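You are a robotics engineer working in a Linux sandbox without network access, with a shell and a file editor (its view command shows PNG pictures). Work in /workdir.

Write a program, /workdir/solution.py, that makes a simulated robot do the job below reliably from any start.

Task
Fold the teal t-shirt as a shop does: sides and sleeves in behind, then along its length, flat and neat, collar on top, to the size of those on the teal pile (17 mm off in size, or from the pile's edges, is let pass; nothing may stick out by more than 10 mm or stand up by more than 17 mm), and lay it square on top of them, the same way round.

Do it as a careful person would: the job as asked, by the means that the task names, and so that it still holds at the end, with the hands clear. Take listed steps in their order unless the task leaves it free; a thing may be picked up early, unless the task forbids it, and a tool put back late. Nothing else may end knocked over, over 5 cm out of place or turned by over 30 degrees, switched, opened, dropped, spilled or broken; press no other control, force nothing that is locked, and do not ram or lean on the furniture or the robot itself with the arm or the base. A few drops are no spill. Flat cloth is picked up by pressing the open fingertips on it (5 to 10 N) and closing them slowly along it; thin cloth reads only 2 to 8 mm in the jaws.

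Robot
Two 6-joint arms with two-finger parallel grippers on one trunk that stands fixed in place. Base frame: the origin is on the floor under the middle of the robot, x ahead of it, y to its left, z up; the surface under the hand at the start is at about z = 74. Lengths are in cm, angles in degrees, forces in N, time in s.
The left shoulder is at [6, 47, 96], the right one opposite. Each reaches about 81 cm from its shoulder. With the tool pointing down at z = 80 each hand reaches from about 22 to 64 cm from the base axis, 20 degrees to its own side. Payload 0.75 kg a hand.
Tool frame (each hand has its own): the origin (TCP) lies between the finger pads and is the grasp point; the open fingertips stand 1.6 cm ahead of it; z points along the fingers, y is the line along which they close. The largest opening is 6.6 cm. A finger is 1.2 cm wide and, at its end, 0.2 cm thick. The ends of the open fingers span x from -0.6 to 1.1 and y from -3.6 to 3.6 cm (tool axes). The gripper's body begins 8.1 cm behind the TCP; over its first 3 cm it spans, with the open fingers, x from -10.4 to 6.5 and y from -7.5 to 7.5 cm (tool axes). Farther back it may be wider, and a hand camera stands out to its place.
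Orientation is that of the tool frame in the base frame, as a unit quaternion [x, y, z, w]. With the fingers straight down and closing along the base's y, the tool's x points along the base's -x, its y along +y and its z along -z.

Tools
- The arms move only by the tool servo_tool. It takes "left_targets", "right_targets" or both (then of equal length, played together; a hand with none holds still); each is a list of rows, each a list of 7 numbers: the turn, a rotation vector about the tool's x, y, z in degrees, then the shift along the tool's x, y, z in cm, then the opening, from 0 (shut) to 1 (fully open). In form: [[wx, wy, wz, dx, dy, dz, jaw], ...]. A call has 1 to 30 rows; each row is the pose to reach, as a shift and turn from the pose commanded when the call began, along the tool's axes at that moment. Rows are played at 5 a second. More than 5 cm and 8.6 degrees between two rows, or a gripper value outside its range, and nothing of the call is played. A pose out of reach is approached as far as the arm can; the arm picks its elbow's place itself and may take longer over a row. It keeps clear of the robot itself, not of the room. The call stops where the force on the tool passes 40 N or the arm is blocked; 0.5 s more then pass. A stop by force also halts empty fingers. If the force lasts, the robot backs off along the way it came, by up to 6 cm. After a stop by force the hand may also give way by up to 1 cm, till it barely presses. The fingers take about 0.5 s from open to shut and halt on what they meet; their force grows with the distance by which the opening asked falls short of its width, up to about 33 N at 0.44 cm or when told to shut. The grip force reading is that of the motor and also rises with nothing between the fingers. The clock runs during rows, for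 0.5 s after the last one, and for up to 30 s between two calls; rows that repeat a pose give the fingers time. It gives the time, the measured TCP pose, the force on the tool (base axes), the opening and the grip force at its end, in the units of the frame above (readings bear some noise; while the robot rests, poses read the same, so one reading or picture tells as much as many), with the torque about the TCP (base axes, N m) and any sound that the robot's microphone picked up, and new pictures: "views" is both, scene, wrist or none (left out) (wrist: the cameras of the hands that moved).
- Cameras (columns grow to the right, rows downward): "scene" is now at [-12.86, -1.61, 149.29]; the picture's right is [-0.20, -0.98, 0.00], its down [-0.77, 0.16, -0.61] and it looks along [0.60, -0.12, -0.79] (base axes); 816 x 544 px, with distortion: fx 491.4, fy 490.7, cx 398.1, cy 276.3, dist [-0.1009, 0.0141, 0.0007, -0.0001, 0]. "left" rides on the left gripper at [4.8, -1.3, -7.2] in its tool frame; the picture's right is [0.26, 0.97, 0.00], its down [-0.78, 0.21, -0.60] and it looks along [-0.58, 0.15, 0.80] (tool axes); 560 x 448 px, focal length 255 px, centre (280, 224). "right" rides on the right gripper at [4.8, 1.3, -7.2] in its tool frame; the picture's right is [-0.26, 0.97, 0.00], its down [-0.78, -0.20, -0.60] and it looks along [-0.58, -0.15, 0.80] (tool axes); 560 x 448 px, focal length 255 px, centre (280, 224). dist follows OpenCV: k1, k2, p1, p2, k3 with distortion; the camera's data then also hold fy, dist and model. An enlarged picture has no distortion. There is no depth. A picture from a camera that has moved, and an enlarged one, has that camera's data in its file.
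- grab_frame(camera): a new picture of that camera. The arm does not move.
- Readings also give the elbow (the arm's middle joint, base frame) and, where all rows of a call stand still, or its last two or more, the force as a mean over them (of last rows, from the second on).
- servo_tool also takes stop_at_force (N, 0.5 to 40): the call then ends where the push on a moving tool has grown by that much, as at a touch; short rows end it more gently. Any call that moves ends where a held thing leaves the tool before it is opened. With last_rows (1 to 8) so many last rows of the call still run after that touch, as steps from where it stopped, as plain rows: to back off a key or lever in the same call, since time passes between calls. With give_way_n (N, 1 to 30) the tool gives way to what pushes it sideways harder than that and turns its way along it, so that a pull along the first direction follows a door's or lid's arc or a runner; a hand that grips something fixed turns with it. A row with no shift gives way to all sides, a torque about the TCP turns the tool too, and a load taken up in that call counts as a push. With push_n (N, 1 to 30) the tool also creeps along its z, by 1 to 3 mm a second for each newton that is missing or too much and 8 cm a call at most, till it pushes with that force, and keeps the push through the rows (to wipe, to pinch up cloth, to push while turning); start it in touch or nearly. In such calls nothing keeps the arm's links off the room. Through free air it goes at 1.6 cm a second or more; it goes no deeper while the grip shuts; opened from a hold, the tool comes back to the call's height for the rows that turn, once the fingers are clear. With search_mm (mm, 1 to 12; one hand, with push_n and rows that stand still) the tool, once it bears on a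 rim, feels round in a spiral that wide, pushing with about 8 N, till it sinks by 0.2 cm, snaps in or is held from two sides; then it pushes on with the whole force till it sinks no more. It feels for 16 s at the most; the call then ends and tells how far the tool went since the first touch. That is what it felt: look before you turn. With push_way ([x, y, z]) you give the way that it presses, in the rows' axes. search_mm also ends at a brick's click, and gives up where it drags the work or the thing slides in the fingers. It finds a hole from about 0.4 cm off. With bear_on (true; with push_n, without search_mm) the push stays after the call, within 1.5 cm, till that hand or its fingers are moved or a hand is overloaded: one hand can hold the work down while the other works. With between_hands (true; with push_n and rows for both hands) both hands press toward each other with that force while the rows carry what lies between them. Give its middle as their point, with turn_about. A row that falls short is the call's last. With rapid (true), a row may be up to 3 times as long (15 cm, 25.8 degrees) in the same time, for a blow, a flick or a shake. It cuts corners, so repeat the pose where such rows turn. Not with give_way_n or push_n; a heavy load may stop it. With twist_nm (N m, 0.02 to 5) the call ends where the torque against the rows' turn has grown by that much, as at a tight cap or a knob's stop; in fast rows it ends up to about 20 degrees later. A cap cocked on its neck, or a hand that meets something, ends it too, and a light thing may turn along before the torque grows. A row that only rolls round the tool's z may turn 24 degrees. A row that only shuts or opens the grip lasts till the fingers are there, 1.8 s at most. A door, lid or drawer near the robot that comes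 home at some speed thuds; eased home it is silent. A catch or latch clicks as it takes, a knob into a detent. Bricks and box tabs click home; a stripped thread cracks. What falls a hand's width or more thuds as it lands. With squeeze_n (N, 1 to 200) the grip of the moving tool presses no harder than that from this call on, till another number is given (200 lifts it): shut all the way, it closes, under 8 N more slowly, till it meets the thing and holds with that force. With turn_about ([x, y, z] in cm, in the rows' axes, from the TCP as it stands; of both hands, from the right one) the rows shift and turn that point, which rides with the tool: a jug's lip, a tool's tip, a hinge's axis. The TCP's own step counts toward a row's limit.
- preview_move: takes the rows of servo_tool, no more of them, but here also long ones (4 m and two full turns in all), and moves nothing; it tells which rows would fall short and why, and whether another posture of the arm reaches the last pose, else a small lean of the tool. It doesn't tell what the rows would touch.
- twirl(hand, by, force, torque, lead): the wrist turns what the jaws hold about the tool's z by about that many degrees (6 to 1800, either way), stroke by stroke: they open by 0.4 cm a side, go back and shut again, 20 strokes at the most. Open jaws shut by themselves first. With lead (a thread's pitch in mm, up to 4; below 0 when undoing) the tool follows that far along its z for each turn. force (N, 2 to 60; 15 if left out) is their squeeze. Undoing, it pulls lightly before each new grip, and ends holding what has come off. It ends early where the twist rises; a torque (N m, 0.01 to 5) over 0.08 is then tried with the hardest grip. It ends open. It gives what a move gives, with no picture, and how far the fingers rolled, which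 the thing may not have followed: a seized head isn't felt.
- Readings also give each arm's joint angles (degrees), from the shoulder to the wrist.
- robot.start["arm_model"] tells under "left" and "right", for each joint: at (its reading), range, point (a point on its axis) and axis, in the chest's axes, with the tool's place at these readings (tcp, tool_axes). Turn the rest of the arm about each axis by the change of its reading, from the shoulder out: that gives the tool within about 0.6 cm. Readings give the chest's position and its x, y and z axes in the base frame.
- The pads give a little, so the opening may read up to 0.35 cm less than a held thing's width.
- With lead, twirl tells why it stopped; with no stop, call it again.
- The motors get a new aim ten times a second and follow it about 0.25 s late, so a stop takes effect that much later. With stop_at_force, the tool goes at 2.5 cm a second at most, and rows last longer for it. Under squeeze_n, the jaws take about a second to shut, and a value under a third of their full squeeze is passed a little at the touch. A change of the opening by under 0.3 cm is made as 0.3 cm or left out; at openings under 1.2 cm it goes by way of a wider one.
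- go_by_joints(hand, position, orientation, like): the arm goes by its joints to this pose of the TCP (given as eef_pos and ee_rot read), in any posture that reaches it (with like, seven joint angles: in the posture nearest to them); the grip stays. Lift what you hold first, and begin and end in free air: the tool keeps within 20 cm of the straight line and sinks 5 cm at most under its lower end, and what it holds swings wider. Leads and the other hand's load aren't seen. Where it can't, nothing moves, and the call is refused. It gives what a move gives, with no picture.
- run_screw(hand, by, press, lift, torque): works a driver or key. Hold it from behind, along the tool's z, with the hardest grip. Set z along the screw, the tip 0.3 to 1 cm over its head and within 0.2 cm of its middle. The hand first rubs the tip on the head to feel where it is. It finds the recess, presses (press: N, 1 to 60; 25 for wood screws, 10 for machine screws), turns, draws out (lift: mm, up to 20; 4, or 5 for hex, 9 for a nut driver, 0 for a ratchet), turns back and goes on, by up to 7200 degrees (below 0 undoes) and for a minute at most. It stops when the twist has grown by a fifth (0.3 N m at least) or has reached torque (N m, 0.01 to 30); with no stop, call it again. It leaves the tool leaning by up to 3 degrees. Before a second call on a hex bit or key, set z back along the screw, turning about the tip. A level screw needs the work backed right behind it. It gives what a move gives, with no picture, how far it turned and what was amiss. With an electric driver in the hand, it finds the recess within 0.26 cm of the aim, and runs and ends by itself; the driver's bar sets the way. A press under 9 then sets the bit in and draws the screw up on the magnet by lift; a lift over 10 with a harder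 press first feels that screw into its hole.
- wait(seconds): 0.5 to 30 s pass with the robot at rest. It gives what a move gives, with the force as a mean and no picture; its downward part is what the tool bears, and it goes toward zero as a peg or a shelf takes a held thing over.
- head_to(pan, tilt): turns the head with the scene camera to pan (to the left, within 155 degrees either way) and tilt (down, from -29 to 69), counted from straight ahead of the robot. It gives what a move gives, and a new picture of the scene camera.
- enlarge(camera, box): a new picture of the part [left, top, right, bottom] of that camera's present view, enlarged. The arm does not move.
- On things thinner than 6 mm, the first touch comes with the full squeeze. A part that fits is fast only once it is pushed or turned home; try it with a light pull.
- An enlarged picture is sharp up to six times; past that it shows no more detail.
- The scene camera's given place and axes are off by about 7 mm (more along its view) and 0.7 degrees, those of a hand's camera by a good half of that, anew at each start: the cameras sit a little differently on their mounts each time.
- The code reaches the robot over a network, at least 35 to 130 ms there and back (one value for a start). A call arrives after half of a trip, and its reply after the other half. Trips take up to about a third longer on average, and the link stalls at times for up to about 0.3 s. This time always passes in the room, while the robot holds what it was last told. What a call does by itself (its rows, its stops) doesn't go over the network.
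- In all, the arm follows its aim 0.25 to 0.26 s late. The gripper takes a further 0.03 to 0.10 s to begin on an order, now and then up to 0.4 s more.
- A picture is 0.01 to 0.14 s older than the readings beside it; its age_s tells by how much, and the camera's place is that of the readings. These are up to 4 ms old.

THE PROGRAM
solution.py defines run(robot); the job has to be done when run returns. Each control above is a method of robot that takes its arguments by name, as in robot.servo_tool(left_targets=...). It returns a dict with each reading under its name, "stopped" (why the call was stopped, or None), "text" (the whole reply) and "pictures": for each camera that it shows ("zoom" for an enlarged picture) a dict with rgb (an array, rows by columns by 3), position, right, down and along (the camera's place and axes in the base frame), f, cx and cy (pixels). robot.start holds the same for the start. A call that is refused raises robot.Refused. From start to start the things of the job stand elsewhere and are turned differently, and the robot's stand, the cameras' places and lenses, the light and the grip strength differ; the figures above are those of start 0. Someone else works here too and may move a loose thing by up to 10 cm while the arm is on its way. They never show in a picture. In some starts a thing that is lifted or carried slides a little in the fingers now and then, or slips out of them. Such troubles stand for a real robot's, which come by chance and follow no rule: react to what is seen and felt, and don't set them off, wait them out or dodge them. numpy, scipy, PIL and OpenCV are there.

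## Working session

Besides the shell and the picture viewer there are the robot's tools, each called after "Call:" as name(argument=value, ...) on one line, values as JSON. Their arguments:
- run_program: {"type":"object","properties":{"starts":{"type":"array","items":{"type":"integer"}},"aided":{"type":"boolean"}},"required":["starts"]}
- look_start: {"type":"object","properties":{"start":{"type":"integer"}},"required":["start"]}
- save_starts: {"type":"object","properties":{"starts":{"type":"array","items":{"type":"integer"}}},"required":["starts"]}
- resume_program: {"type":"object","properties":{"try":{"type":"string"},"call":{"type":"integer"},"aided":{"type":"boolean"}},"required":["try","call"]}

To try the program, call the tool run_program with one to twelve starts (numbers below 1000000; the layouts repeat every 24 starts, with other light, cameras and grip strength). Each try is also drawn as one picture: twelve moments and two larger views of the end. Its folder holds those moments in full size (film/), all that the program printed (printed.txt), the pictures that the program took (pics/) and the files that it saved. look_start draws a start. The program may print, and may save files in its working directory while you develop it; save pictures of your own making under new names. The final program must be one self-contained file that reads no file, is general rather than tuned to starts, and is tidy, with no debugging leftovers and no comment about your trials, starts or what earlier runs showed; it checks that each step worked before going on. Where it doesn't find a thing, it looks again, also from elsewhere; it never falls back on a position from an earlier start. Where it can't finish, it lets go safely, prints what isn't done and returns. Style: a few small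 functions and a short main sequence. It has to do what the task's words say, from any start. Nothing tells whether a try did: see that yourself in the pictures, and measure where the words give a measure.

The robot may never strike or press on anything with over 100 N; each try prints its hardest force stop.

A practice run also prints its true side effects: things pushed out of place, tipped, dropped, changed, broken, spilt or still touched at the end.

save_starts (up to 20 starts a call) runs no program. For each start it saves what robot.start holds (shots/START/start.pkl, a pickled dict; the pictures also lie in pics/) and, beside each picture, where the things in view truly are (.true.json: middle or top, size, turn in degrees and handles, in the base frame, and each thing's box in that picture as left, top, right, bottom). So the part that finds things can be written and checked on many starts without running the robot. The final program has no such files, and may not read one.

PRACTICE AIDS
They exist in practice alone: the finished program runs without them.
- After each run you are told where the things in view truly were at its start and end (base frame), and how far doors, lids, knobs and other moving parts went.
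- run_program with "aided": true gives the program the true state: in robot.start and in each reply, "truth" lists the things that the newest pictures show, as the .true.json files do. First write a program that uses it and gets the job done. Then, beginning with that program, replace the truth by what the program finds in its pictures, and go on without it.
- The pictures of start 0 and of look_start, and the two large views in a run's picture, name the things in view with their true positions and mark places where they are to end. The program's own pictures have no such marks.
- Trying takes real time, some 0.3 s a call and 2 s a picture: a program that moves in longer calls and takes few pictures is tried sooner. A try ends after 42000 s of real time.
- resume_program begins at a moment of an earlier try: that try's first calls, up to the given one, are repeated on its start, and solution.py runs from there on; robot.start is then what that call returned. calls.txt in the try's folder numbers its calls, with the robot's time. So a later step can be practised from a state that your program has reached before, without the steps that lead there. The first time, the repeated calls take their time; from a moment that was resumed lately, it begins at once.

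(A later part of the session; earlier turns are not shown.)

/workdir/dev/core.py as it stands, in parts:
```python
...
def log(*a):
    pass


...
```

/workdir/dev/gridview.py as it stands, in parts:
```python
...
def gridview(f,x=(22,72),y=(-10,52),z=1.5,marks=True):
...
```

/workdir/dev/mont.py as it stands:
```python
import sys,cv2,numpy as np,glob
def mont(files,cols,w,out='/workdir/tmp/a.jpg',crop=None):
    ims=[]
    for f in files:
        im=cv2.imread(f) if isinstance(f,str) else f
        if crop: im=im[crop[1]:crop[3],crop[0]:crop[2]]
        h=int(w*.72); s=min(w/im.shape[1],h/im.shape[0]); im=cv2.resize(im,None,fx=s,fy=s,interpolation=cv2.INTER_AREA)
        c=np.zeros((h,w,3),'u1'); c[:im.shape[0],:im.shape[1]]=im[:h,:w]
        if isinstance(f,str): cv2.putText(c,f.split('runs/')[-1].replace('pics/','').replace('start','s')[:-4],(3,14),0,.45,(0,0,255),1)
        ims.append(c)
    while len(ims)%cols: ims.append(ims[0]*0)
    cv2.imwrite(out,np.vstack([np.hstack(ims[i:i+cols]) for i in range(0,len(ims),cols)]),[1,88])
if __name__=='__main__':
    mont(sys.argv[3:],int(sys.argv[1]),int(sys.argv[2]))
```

```bash
cd /workdir; for s in 24 25 26 28 29 30 31 32 33 34 35; do echo "== $s" $(grep -E "fit|parts|TROUBLE| D " runs/010_start$s/log.txt | sed -E 's/^\[[0-9]*\] //; s/(\.[0-9][0-9])[0-9]*/\1/g; s/parts \[ *([^ ]+ +){3}([^ ]+) +([^ ]+ +){3}/parts [\2 /'); grep -B2 TROUBLE runs/010_start$s/log.txt | head -2 | cut -c1-230; done; python3 - <<'E'
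import sys,glob; sys.path.insert(0,'dev')
from mont import mont
import numpy as np
fs=[]
for s in (24,28,29,31,33,35):
    f=sorted(glob.glob(f'runs/010_start{s}/*_held.png')+glob.glob(f'runs/010_start{s}/*_diag.png')+glob.glob(f'runs/010_start{s}/*_flip.png'))
    fs+=(f+[np.zeros((740,1360,3),'u1')]*4)[:4]
mont(fs,4,460,crop=(60,150,860,726))
E
```

```text
== 24 D 44.12 fit [41.49 41.1 ] 53.55 0.33 0.00 D 36.31 fit [46.97 44.22] 77.54 0.46 0.04 parts [0.63 0.94 1. ] TROUBLE fold line
  t=140.8 | r [46.1  0.6 -1.7] e[-0.1  1.2  2.6] lean14 F[-2 -3  2] o0.00 g25 | l [56.  38.2 -1.1] e[0.4 0.1 1.3] lean0 F[-5  1  9] o0.47 g4
  t=142.6 | r [46.   1.4  3. ] e[-0.5  0.1 -0.3] lean14 F[ 4  5 -3] o0.00 g25 | l [56.  38.3  2.8] e[-0.7  0.2 -1.3] lean0 F[ 7 -1 -2] o0.34 g32
== 25 D 44.10 fit [56.84 39.59] 54.41 0.20 0.00 TROUBLE no fit
[2151] diag area 785
[2151] fit [56.84 39.59] 54.41677439227877 0.2006172839506173 0.0009413322
== 26 D 45.59 fit [49.98 27.47] 20.31 0.26 0.01 TROUBLE no fit
[2249] diag area 673
[2249] fit [49.98 27.47] 20.315901196423184 0.26851851851851855 0.011707234
== 28 D 49.50 fit [51.22 37.84] 41.20 0.42 0.00 D 37.36 fit [46.75 43.78] 80.86 0.27 0.04 parts [0.73 0.46 0. ] TROUBLE edge
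  t=136.7 | r [46.5  3.8 -0.1] e[-0.2  1.2  2.4] lean22 F[1 2 1] o0.00 g26 | l [58.5 36.7 -0.3] e[-0.   0.1  0.6] lean0 F[-5  2  2] o0.00 g26
  t=137.9 | r [46.5  3.8  3.2] e[-0.6  0.6 -0.3] lean22 F[ 5  5 -4] o0.00 g26 | l [58.5 36.7  2.8] e[-0.9  0.3 -1.7] lean0 F[-1 -1 -4] o0.00 g26
== 29 D 48.88 fit [48.42 37.96] 42.85 0.38 0.00 D 36.02 fit [47.16 46.79] 73.97 0.48 0.00 parts [0.84 1. 1. ] D 37.80 fit [45.85 44.31] 81.67 0.46 0.02 parts [0.82 0.99 0.96] TROUBLE fold line
  t=181.0 | r [49.4  1.3 -0. ] e[-0.2  1.2  2.4] lean24 F[ 0 -1  1] o0.00 g26 | l [55.6 39.2 -0.2] e[-0.1  0.   0.6] lean0 F[-3  0  3] o0.22 g33
  t=182.2 | r [49.4  1.3  3.2] e[-0.6  0.8 -0.1] lean24 F[ 8  8 -4] o0.00 g26 | l [55.6 39.2  2.8] e[-0.9  0.1 -1.4] lean0 F[-1 -1 -4] o0.22 g33
== 30 TROUBLE second lay
  t=67.8 | l [53.4 29.5 -0.9] e[ 0.4 -0.6  1. ] lean0 F[ 1 -1  7] o0.00 g24
  t=69.0 | l [53.6 29.2  2.8] e[-0.8 -0.  -1.8] lean0 F[ 1  0 -3] o0.00 g24
== 31 D 47.55 fit [52.04 36.56] 40.90 0.45 0.00 D 36.99 fit [47.01 45.44] 76.76 0.46 0.02 parts [0.68 0.97 1. ] TROUBLE fold line
  t=153.7 | r [46.2  2.1 -0.2] e[-0.3  0.6  2.1] lean16 F[-4 -4  0] o0.00 g17 | l [56.3 39.1 -0.2] e[ 0.2 -0.1  0.8] lean0 F[-5  1  4] o0.68 g8
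  t=154.9 | r [46.2  2.1  3.1] e[-0.8  0.  -0.6] lean16 F[ 2  2 -3] o0.00 g17 | l [56.3 39.1  2.8] e[-0.6  0.  -1.6] lean0 F[ 3  0 -3] o0.67 g7
== 32 D 44.58 fit [43.25 41.68] 65.80 0.41 0.00 D 40.82 fit [37.02 48.54] 83.71 0.26 0.00 TROUBLE no fit
[2993] flip area 657
[2993] fit [37.02 48.54] 83.7193579792377 0.26851851851851855 0.0023700846
== 33 D 48.52 fit [49.51 36.76] 40.64 0.43 0.01 D 35.30 fit [52.01 46.65] 60.28 0.32 0.00 parts [0. 1. 1. ] TROUBLE edge
  t=148.8 | r [43.2  3.2 -0.6] e[-0.1  0.8  0.8] lean14 F[4 5 8] o0.43 g6 | l [59.7 36.6 -1.7] e[0.3 0.1 1.7] lean0 F[-8  2 14] o0.00 g19
  t=150.0 | r [43.2  3.5  3. ] e[-0.7 -0.4 -2.6] lean14 F[ 1  2 -3] o0.39 g6 | l [60.1 36.5  2.8] e[-0.9  0.3 -1.6] lean0 F[-1  0 -2] o0.00 g19
== 34 D 49.36 fit [49.86 38.25] 40.62 0.42 0.00 D 36.66 fit [46.02 45.48] 78.97 0.30 0.05 parts [0.63 0.52 0.25] D 31.70 fit [46.66 37.93] 67.44 0.41 0.01 parts [0.84 0.63 0.36] D 35.06 fit [46.09 44.43] 77.52 0.47 0.05 parts [0.82 0.97 1. ] D 38.18 fit [49.85 45.9 ] 83.66 0.26 0.06 parts [0.81 0.4 0.32] TROUBLE the cloth is out of reach
[3883] fit [49.85 45.9 ] 83.66031053501769 0.26851851851851855 0.061260372
[3883] parts [50.24 41.66 60.23  0.81 39.08 46.85 93.69  0.4   0.32]
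== 35 D 48.01 fit [50.51 37.16] 41.50 0.44 0.00 D 36.53 fit [46.22 45.07] 73.77 0.45 0.04 parts [0.61 0.93 1. ] TROUBLE fold line
  t=154.2 | r [43.1  2.4 -0.2] e[0.2 0.8 2.6] lean12 F[-3 -4  1] o0.00 g26 | l [54.7 38.3 -0.2] e[0.1 0.  0.8] lean0 F[-5  0  4] o0.43 g4
  t=155.9 | r [43.1  2.4  3. ] e[-0.3  0.2 -0.2] lean12 F[ 0  0 -3] o0.00 g26 | l [54.7 38.3  2.8] e[-0.8  0.2 -1.2] lean0 F[ 1  0 -3] o0.25 g33
```

View /workdir/tmp/a.jpg

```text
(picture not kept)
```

```bash
cd /workdir; sed -n '/dump 05_diag/,$p' runs/010_start24/log.txt | cut -c1-520; grep -h -E "g[0-9]+ [A-Za-z]" runs/010_start*/log.txt | sed -E 's/.*g[0-9]+ ([A-Za-z])/\1/' | sed -E 's/[0-9.]+/N/g' | sort | uniq -c | cut -c1-330; grep -A6 "dump 03_cigar" runs/010_start30/log.txt
```

```text
[2040] dump 05_diag
[2040] diag area 682
[2040] fit [41.49 41.1 ] 53.55834214853979 0.3333333333333333 0.0040080566
  t=108.5 | l [48.3 30.1  2.1] e[-0.3  0.  -0.3] lean0 F[ 2 -1  1] o4.60 g0
  t=109.5 | l [48.6 30.1  0.2] e[-0.6  0.  -0. ] lean0 F[-7  3 12] o4.57 g0
  t=116.7 | l [48.6 30.1  0.2] e[-0.2 -0.2 -0.1] lean0 F[-4  1 10] o0.40 g7
  t=117.8 | l [48.3 30.1  2.8] e[-0.9  0.2 -2.3] lean0 F[ 4 -3 -2] o0.38 g8
[2440] D 36.315185245911
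  t=121.5 | r [64. -3. 42.] e[-0.4  0.1 -1. ] lean74 F[-4 -5 -1] o0.41 g7 | l [74.  31.9 42. ] e[-0.4 -0.5 -1.6] lean63 F[-9  2 -4] o0.38 g8
  t=125.8 | r [27.5  6.   1.5] e[ 0.8 -0.7  0.5] lean20 F[ 0 -4  2] o0.42 g7 | l [35.7 41.4  1.5] e[ 0.5 -0.3  0.1] lean20 F[1 0 2] o0.38 g7 left hand out of reach, approached as far as the arm can: row 17 (row 17: the arm can't take that pose from this posture; short by 0.6 cm and 0.0 degrees) right hand out of reach, approached as far as the arm can: row 17 (row 17: the arm would meet the robot's body; short by 1.3 cm and 0.0 degrees)
  t=127.6 | r [25.4  6.  11. ] e[ 2.6 -0.8 -8.9] lean20 F[-2 -8  0] o2.92 g0 | l [33.3 41.9 10.6] e[ 1.8 -0.5 -9.4] lean20 F[ 2  0 -1] o2.99 g0 left hand out of reach, approached as far as the arm can: row 3 (row 3: the arm can't take that pose from this posture; short by 0.7 cm and 0.0 degrees) right hand out of reach, approached as far as the arm can: row 3 (row 3: the arm would meet the robot's body; short by 1.5 cm and 0.0 degrees)
  t=128.6 | r [ 24. -64.  38.] e[  3.9  68.7 -34.4] lean0 F[ 0  2 -3] o6.60 g0 | l [24. 64. 38.] e[ 11.  -22.6 -36.8] lean0 F[ 4 -1 -2] o6.58 g0 left hand out of reach, approached as far as the arm can: row 1 (row 1: the arm can't take that pose from this posture; short by 3.3 cm and 0.0 degrees)
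[2702] dump 06_flip
[2702] flip area 992
[2702] fit [46.97 44.22] 77.54660379159392 0.46296296296296297 0.047531698
[2702] parts [47.24 43.74 79.75  0.63 49.67 44.36 72.23  0.94  1.  ]
  t=132.7 | r [46.   1.4  2.3] e[-0.1  0.8  2.8] lean14 F[-4 -3  1] o4.60 g0 | l [56.  38.3  2.1] e[0.  0.1 0.9] lean0 F[1 0 2] o4.58 g0
  t=133.8 | r [46.1  0.6 -1.7] e[-0.1  1.4  2.9] lean14 F[0 2 2] o4.60 g0 | l [56.  38.2 -1.1] e[0.2 0.1 1.3] lean0 F[-5  1  9] o4.58 g0
  t=140.8 | r [46.1  0.6 -1.7] e[-0.1  1.2  2.6] lean14 F[-2 -3  2] o0.00 g25 | l [56.  38.2 -1.1] e[0.4 0.1 1.3] lean0 F[-5  1  9] o0.47 g4
  t=142.6 | r [46.   1.4  3. ] e[-0.5  0.1 -0.3] lean14 F[ 4  5 -3] o0.00 g25 | l [56.  38.3  2.8] e[-0.7  0.2 -1.3] lean0 F[ 7 -1 -2] o0.34 g32
[2966] TROUBLE fold line
  t=144.7 | r [46.   1.4 12. ] e[-0.5  0.2 -0.4] lean15 F[-1  0 -2] o3.00 g0 | l [56.  38.3 11.8] e[-0.7  0.2 -1.8] lean0 F[-1  0 -3] o2.93 g0
  t=149.4 | r [ 24. -64.  38.] e[ 0.  -0.4 -1.2] lean0 F[-2  2 -3] o6.60 g0 | l [24. 64. 38.] e[ 0.   0.7 -0.5] lean0 F[ 1  0 -4] o6.60 g0
[3016] dump 07_end
[3018] dump 08_zoom
      1 left hand out of reach, approached as far as the arm can: row N (row N: joint N at its end (N is at the shoulder); short by N cm and N degrees)
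     21 left hand out of reach, approached as far as the arm can: row N (row N: the arm can't take that pose from this posture; short by N cm and N degrees)
     10 left hand out of reach, approached as far as the arm can: row N (row N: the arm can't take that pose from this posture; short by N cm and N degrees) right hand out of reach, approached as far as the arm can: row N (row N: the arm would meet the robot's body; short by N cm and N degrees)
     10 right hand out of reach, approached as far as the arm can: row N (row N: the arm would meet the robot's body; short by N cm and N degrees)
      1 stopped in row N (left hand): the held thing left the tool; the commanded pose is now the measured one
[595] dump 03_cigar
[595] cigar area 464
  t=65.1 | l [53.6 29.2  2.1] e[ 0.2 -0.4  0.7] lean0 F[1 0 1] o4.58 g0
  t=66.1 | l [53.4 29.5 -0.9] e[ 0.3 -0.7  1.1] lean0 F[ 2 -1 11] o4.60 g1
  t=67.8 | l [53.4 29.5 -0.9] e[ 0.4 -0.6  1. ] lean0 F[ 1 -1  7] o0.00 g24
  t=69.0 | l [53.6 29.2  2.8] e[-0.8 -0.  -1.8] lean0 F[ 1  0 -3] o0.00 g24
[744] TROUBLE second lay
```

```bash
cd /workdir; python3 - <<'E'
import sys,glob; sys.path.insert(0,'dev')
from mont import mont
import numpy as np
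fs=[]
for s in (25,26,32):
    f=sorted(glob.glob(f'runs/010_start{s}/0[3-6]_*.png'))
    fs+=(f+[np.zeros((740,1360,3),'u1')]*4)[:4]
fs+=sorted(glob.glob(f'runs/010_start34/0[6-9]_*.png'))
mont(fs,4,460,crop=(60,150,860,726))
E
```

```text
(no output)
```

View /workdir/tmp/a.jpg

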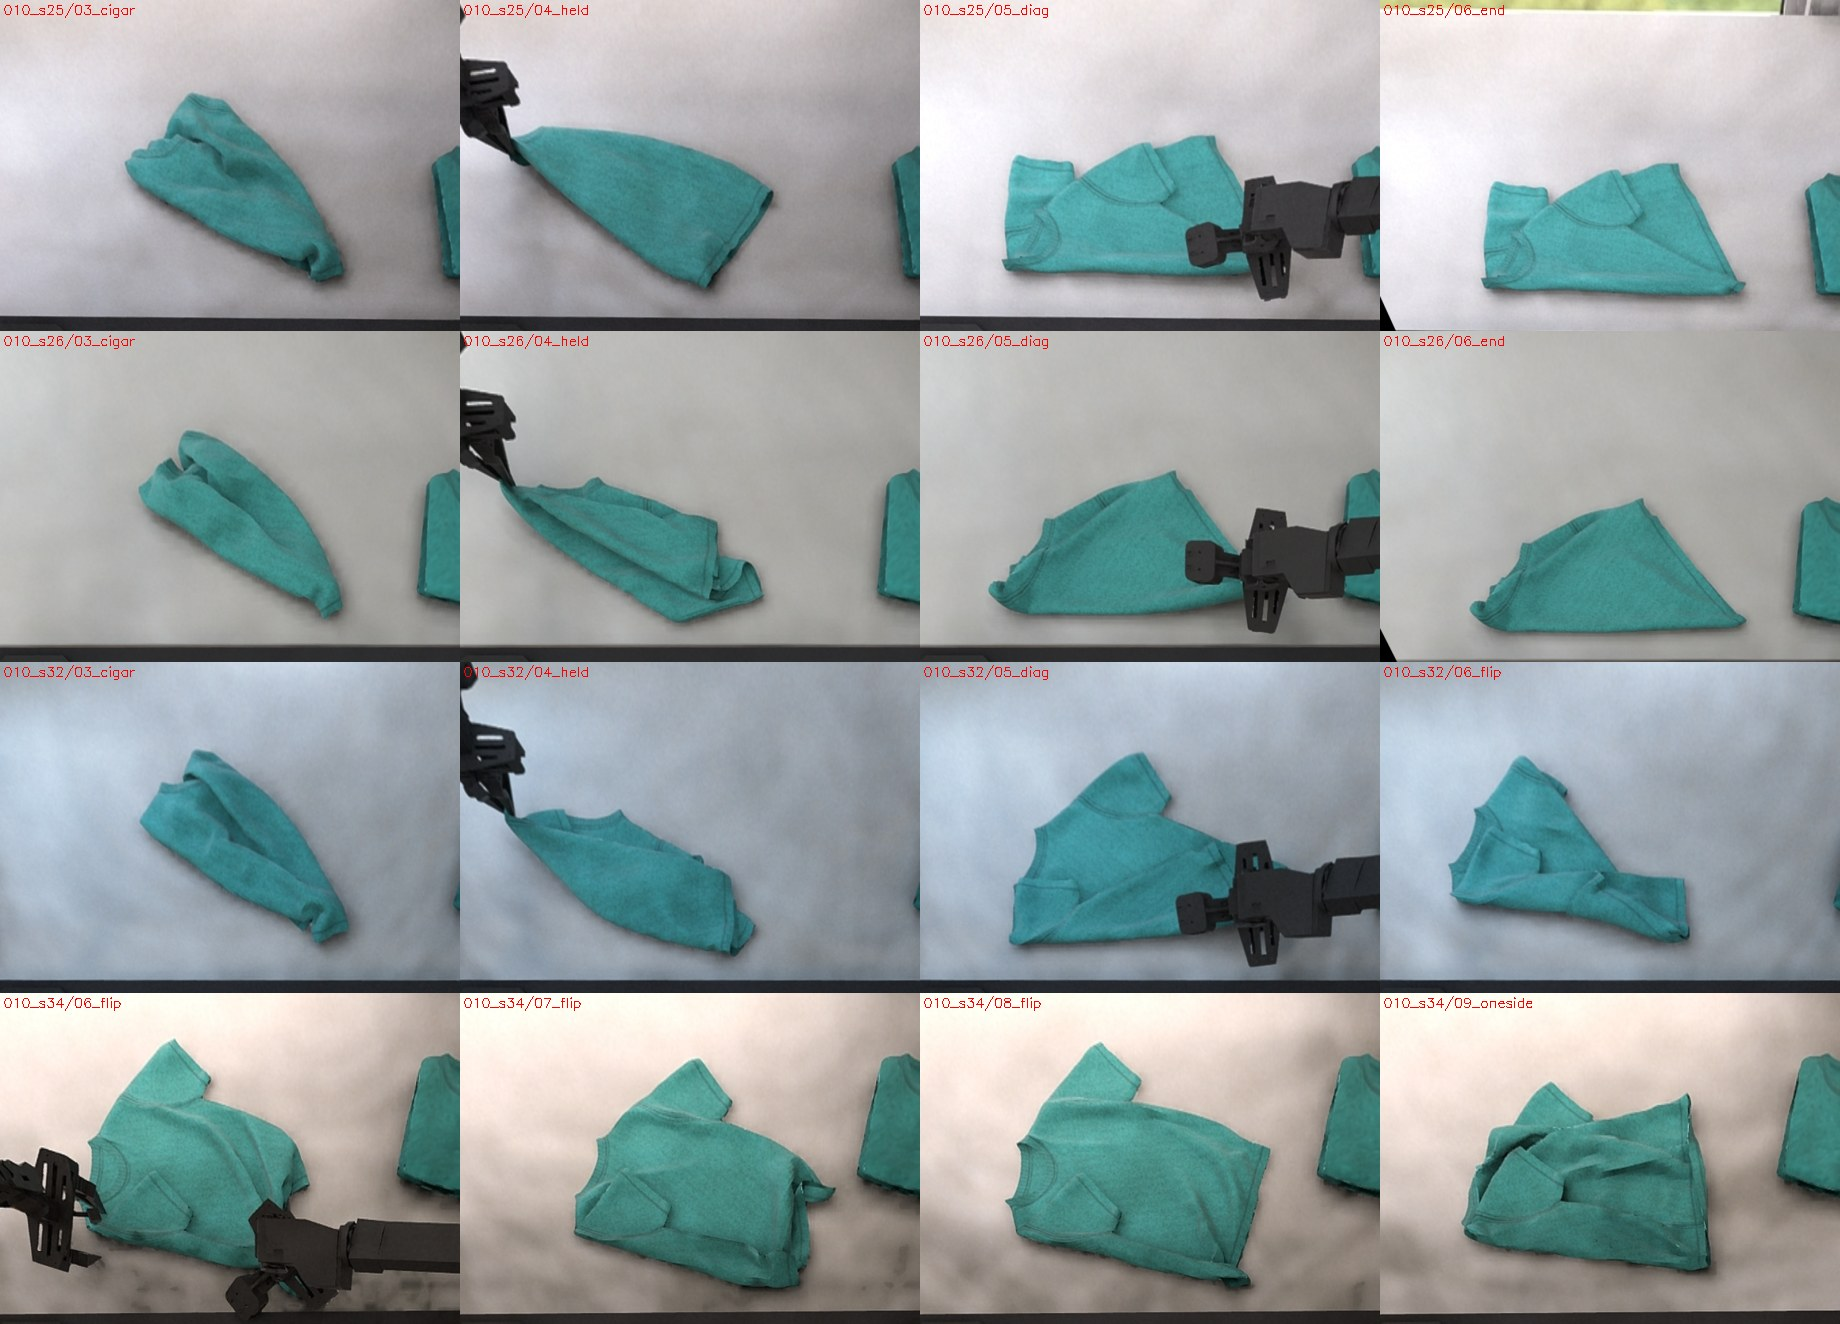

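```bash
cd /workdir; ls runs/010_start34/pics | grep png | tail -14 | tr '\n' ' '; ls runs/010_start30/pics | grep png | tail -6| tr '\n' ' '; sed -n '/dump 08_flip/,$p' runs/010_start34/log.txt | cut -c1-260 | head -14; python3 - <<'E'
import sys,glob; sys.path.insert(0,'dev')
from mont import mont
from gridview import *
a=sorted(glob.glob('runs/010_start34/pics/*_left.png'))[-1]; b=sorted(glob.glob('runs/010_start34/pics/*_right.png'))[-1]; c=sorted(glob.glob('runs/010_start34/pics/*_scene.png'))[-1]
d=sorted(glob.glob('runs/010_start30/pics/*_left.png'))[-1]
mont([a,b,c,gridview('runs/010_start34/09_oneside.png'),gridview('runs/010_start30/03_cigar.png'),d],3,620)
E
python3 - <<'E'
import glob,re
rows=[]
for f in sorted(glob.glob('/workdir/runs/0[01][07]_start*/log.txt')):
    L=[l for l in open(f) if l.startswith('  t=')]
    for a,b,c in zip(L,L[1:],L[2:]):
        pa,pb,pc=[x.split(' | ') for x in (a,b,c)]
        if len(pa)!=2 or len(pb)!=2: continue
        oa,ob=[float(re.search(r' o([\d.]+)',x[1]).group(1)) for x in (pa,pb)]
        if 4<oa<5 and ob<1.5:
            rows.append((round(float(pb[0][4:])-float(pa[0][4:]),1),ob,int(re.search(r' g(\d+)',pb[1]).group(1)),int(re.search(r' g(\d+)',pc[1]).group(1)),f.split('/')[-2][2]))
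print(sorted(rows)[::3])
E
```

```text
073_left.png 073_right.png 074_scene.png 079_zoom.png 084_left.png 084_right.png 085_scene.png 090_zoom.png 095_left.png 095_right.png 096_scene.png 101_zoom.png 104_zoom.png 105_zoom.png 023_zoom.png 028_left.png 036_zoom.png 041_left.png 045_zoom.png 046_zoom.png [3545] dump 08_flip
[3545] flip area 1164
[3546] fit [46.09 44.43] 77.52594034000374 0.47530864197530864 0.056783468
[3546] parts [45.77 43.67 79.63  0.82 50.2  44.9  69.4   0.97  1.  ]
  t=193.9 | r [44.4  2.2  2.3] e[-0.   0.3  0.5] lean14 F[2 2 1] o4.61 g0 | l [54.5 38.2  2.1] e[0.2 0.2 1. ] lean0 F[1 0 2] o4.61 g0
  t=194.9 | r [44.4  1.9 -0.7] e[0.1 0.8 1.5] lean14 F[ 2  1 10] o4.61 g0 | l [54.4 38.  -1.2] e[0.4 0.3 1.3] lean0 F[-2  1  9] o4.61 g1
  t=201.9 | r [44.4  1.9 -0.7] e[-0.   1.   1.4] lean14 F[-1 -1 10] o0.42 g5 | l [54.4 38.  -1.2] e[0.5 0.2 1.3] lean0 F[ 1  1 10] o0.35 g24
  t=203.1 | r [44.4  2.2  3. ] e[-0.7 -0.3 -2.2] lean14 F[-2 -2 -2] o0.35 g3 | l [54.5 38.2  2.8] e[-0.7  0.2 -1.2] lean0 F[ 3  0 -2] o0.35 g25
[3735] D 38.18862047274052
  t=206.2 | r [62. -3. 36.] e[-0.2  0.3 -2.3] lean60 F[-1 -1 -2] o0.32 g3 | l [69.9 34.4 36. ] e[-0.6  0.5  0.5] lean43 F[-9  2 -4] o0.35 g24
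  t=210.3 | r [29.5  4.   1.5] e[0.  0.3 0.5] lean20 F[0 2 2] o0.32 g3 | l [34.8 41.8  1.5] e[ 0.5 -0.   1. ] lean20 F[ 0 -1  2] o0.35 g24
  t=211.8 | r [26.6  4.8 10.5] e[ 2.2 -0.2 -8.7] lean20 F[0 0 1] o2.94 g0 | l [31.9 42.6 10.5] e[ 3.3 -0.8 -8.1] lean20 F[ 0 -2  0] o2.94 g0 left hand out of reach, approached as far as the arm can: row 3 (row 3: the arm can't take that pose from this posture;
  t=217.7 | r [ 24. -64.  38.] e[-0.7  0.1 -0.6] lean0 F[-2  3 -3] o6.59 g0 | l [24. 64. 38.] e[-0.1 -0.1 -0.5] lean0 F[-1 -2 -3] o6.56 g0
[3883] dump 09_oneside
[(0.9, 0.4, 23, 23, '7'), (1.0, 0.31, 33, 33, '7'), (1.2, 0.17, 33, 33, '7'), (1.2, 0.28, 26, 26, '7'), (1.2, 0.45, 33, 33, '7'), (1.3, 0.3, 33, 33, '7'), (1.4, 0.3, 33, 33, '7'), (1.5, 0.15, 33, 33, '7'), (1.6, 0.35, 17, 17, '7'), (1.7, 0.0, 24, 24, '0'), (1.8, 0.32, 23, 22, '7'), (1.8, 0.35, 24, 24, '7'), (1.8, 0.5, 16, 15, '7'), (2.0, 0.78, 16, 14, '0'), (2.2, 0.38, 33, 33, '7'), (2.4, 1.48, 0, 6, '0'), (2.7, 0.33, 33, 33, '0'), (2.9, 0.41, 31, 30, '0'), (5.5, 0.24, 6, 6, '7'), (5.5, 0.77, 5, 32, '7'), (5.6, 0.78, 3, 21, '7'), (6.6, 0.36, 11, 11, '0'), (6.6, 0.5, 6, 5, '0'), (6.8, 0.53, 4, 33, '0'), (6.9, 0.67, 9, 24, '0'), (7.1, 0.36, 14, 14, '0'), (7.1, 0.64, 9, 9, '0'), (7.2, 0.46, 7, 7, '0'), (7.4, 0.44, 6, 5, '0'), (11.4, 0.56, 4, 4, '0')]
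```

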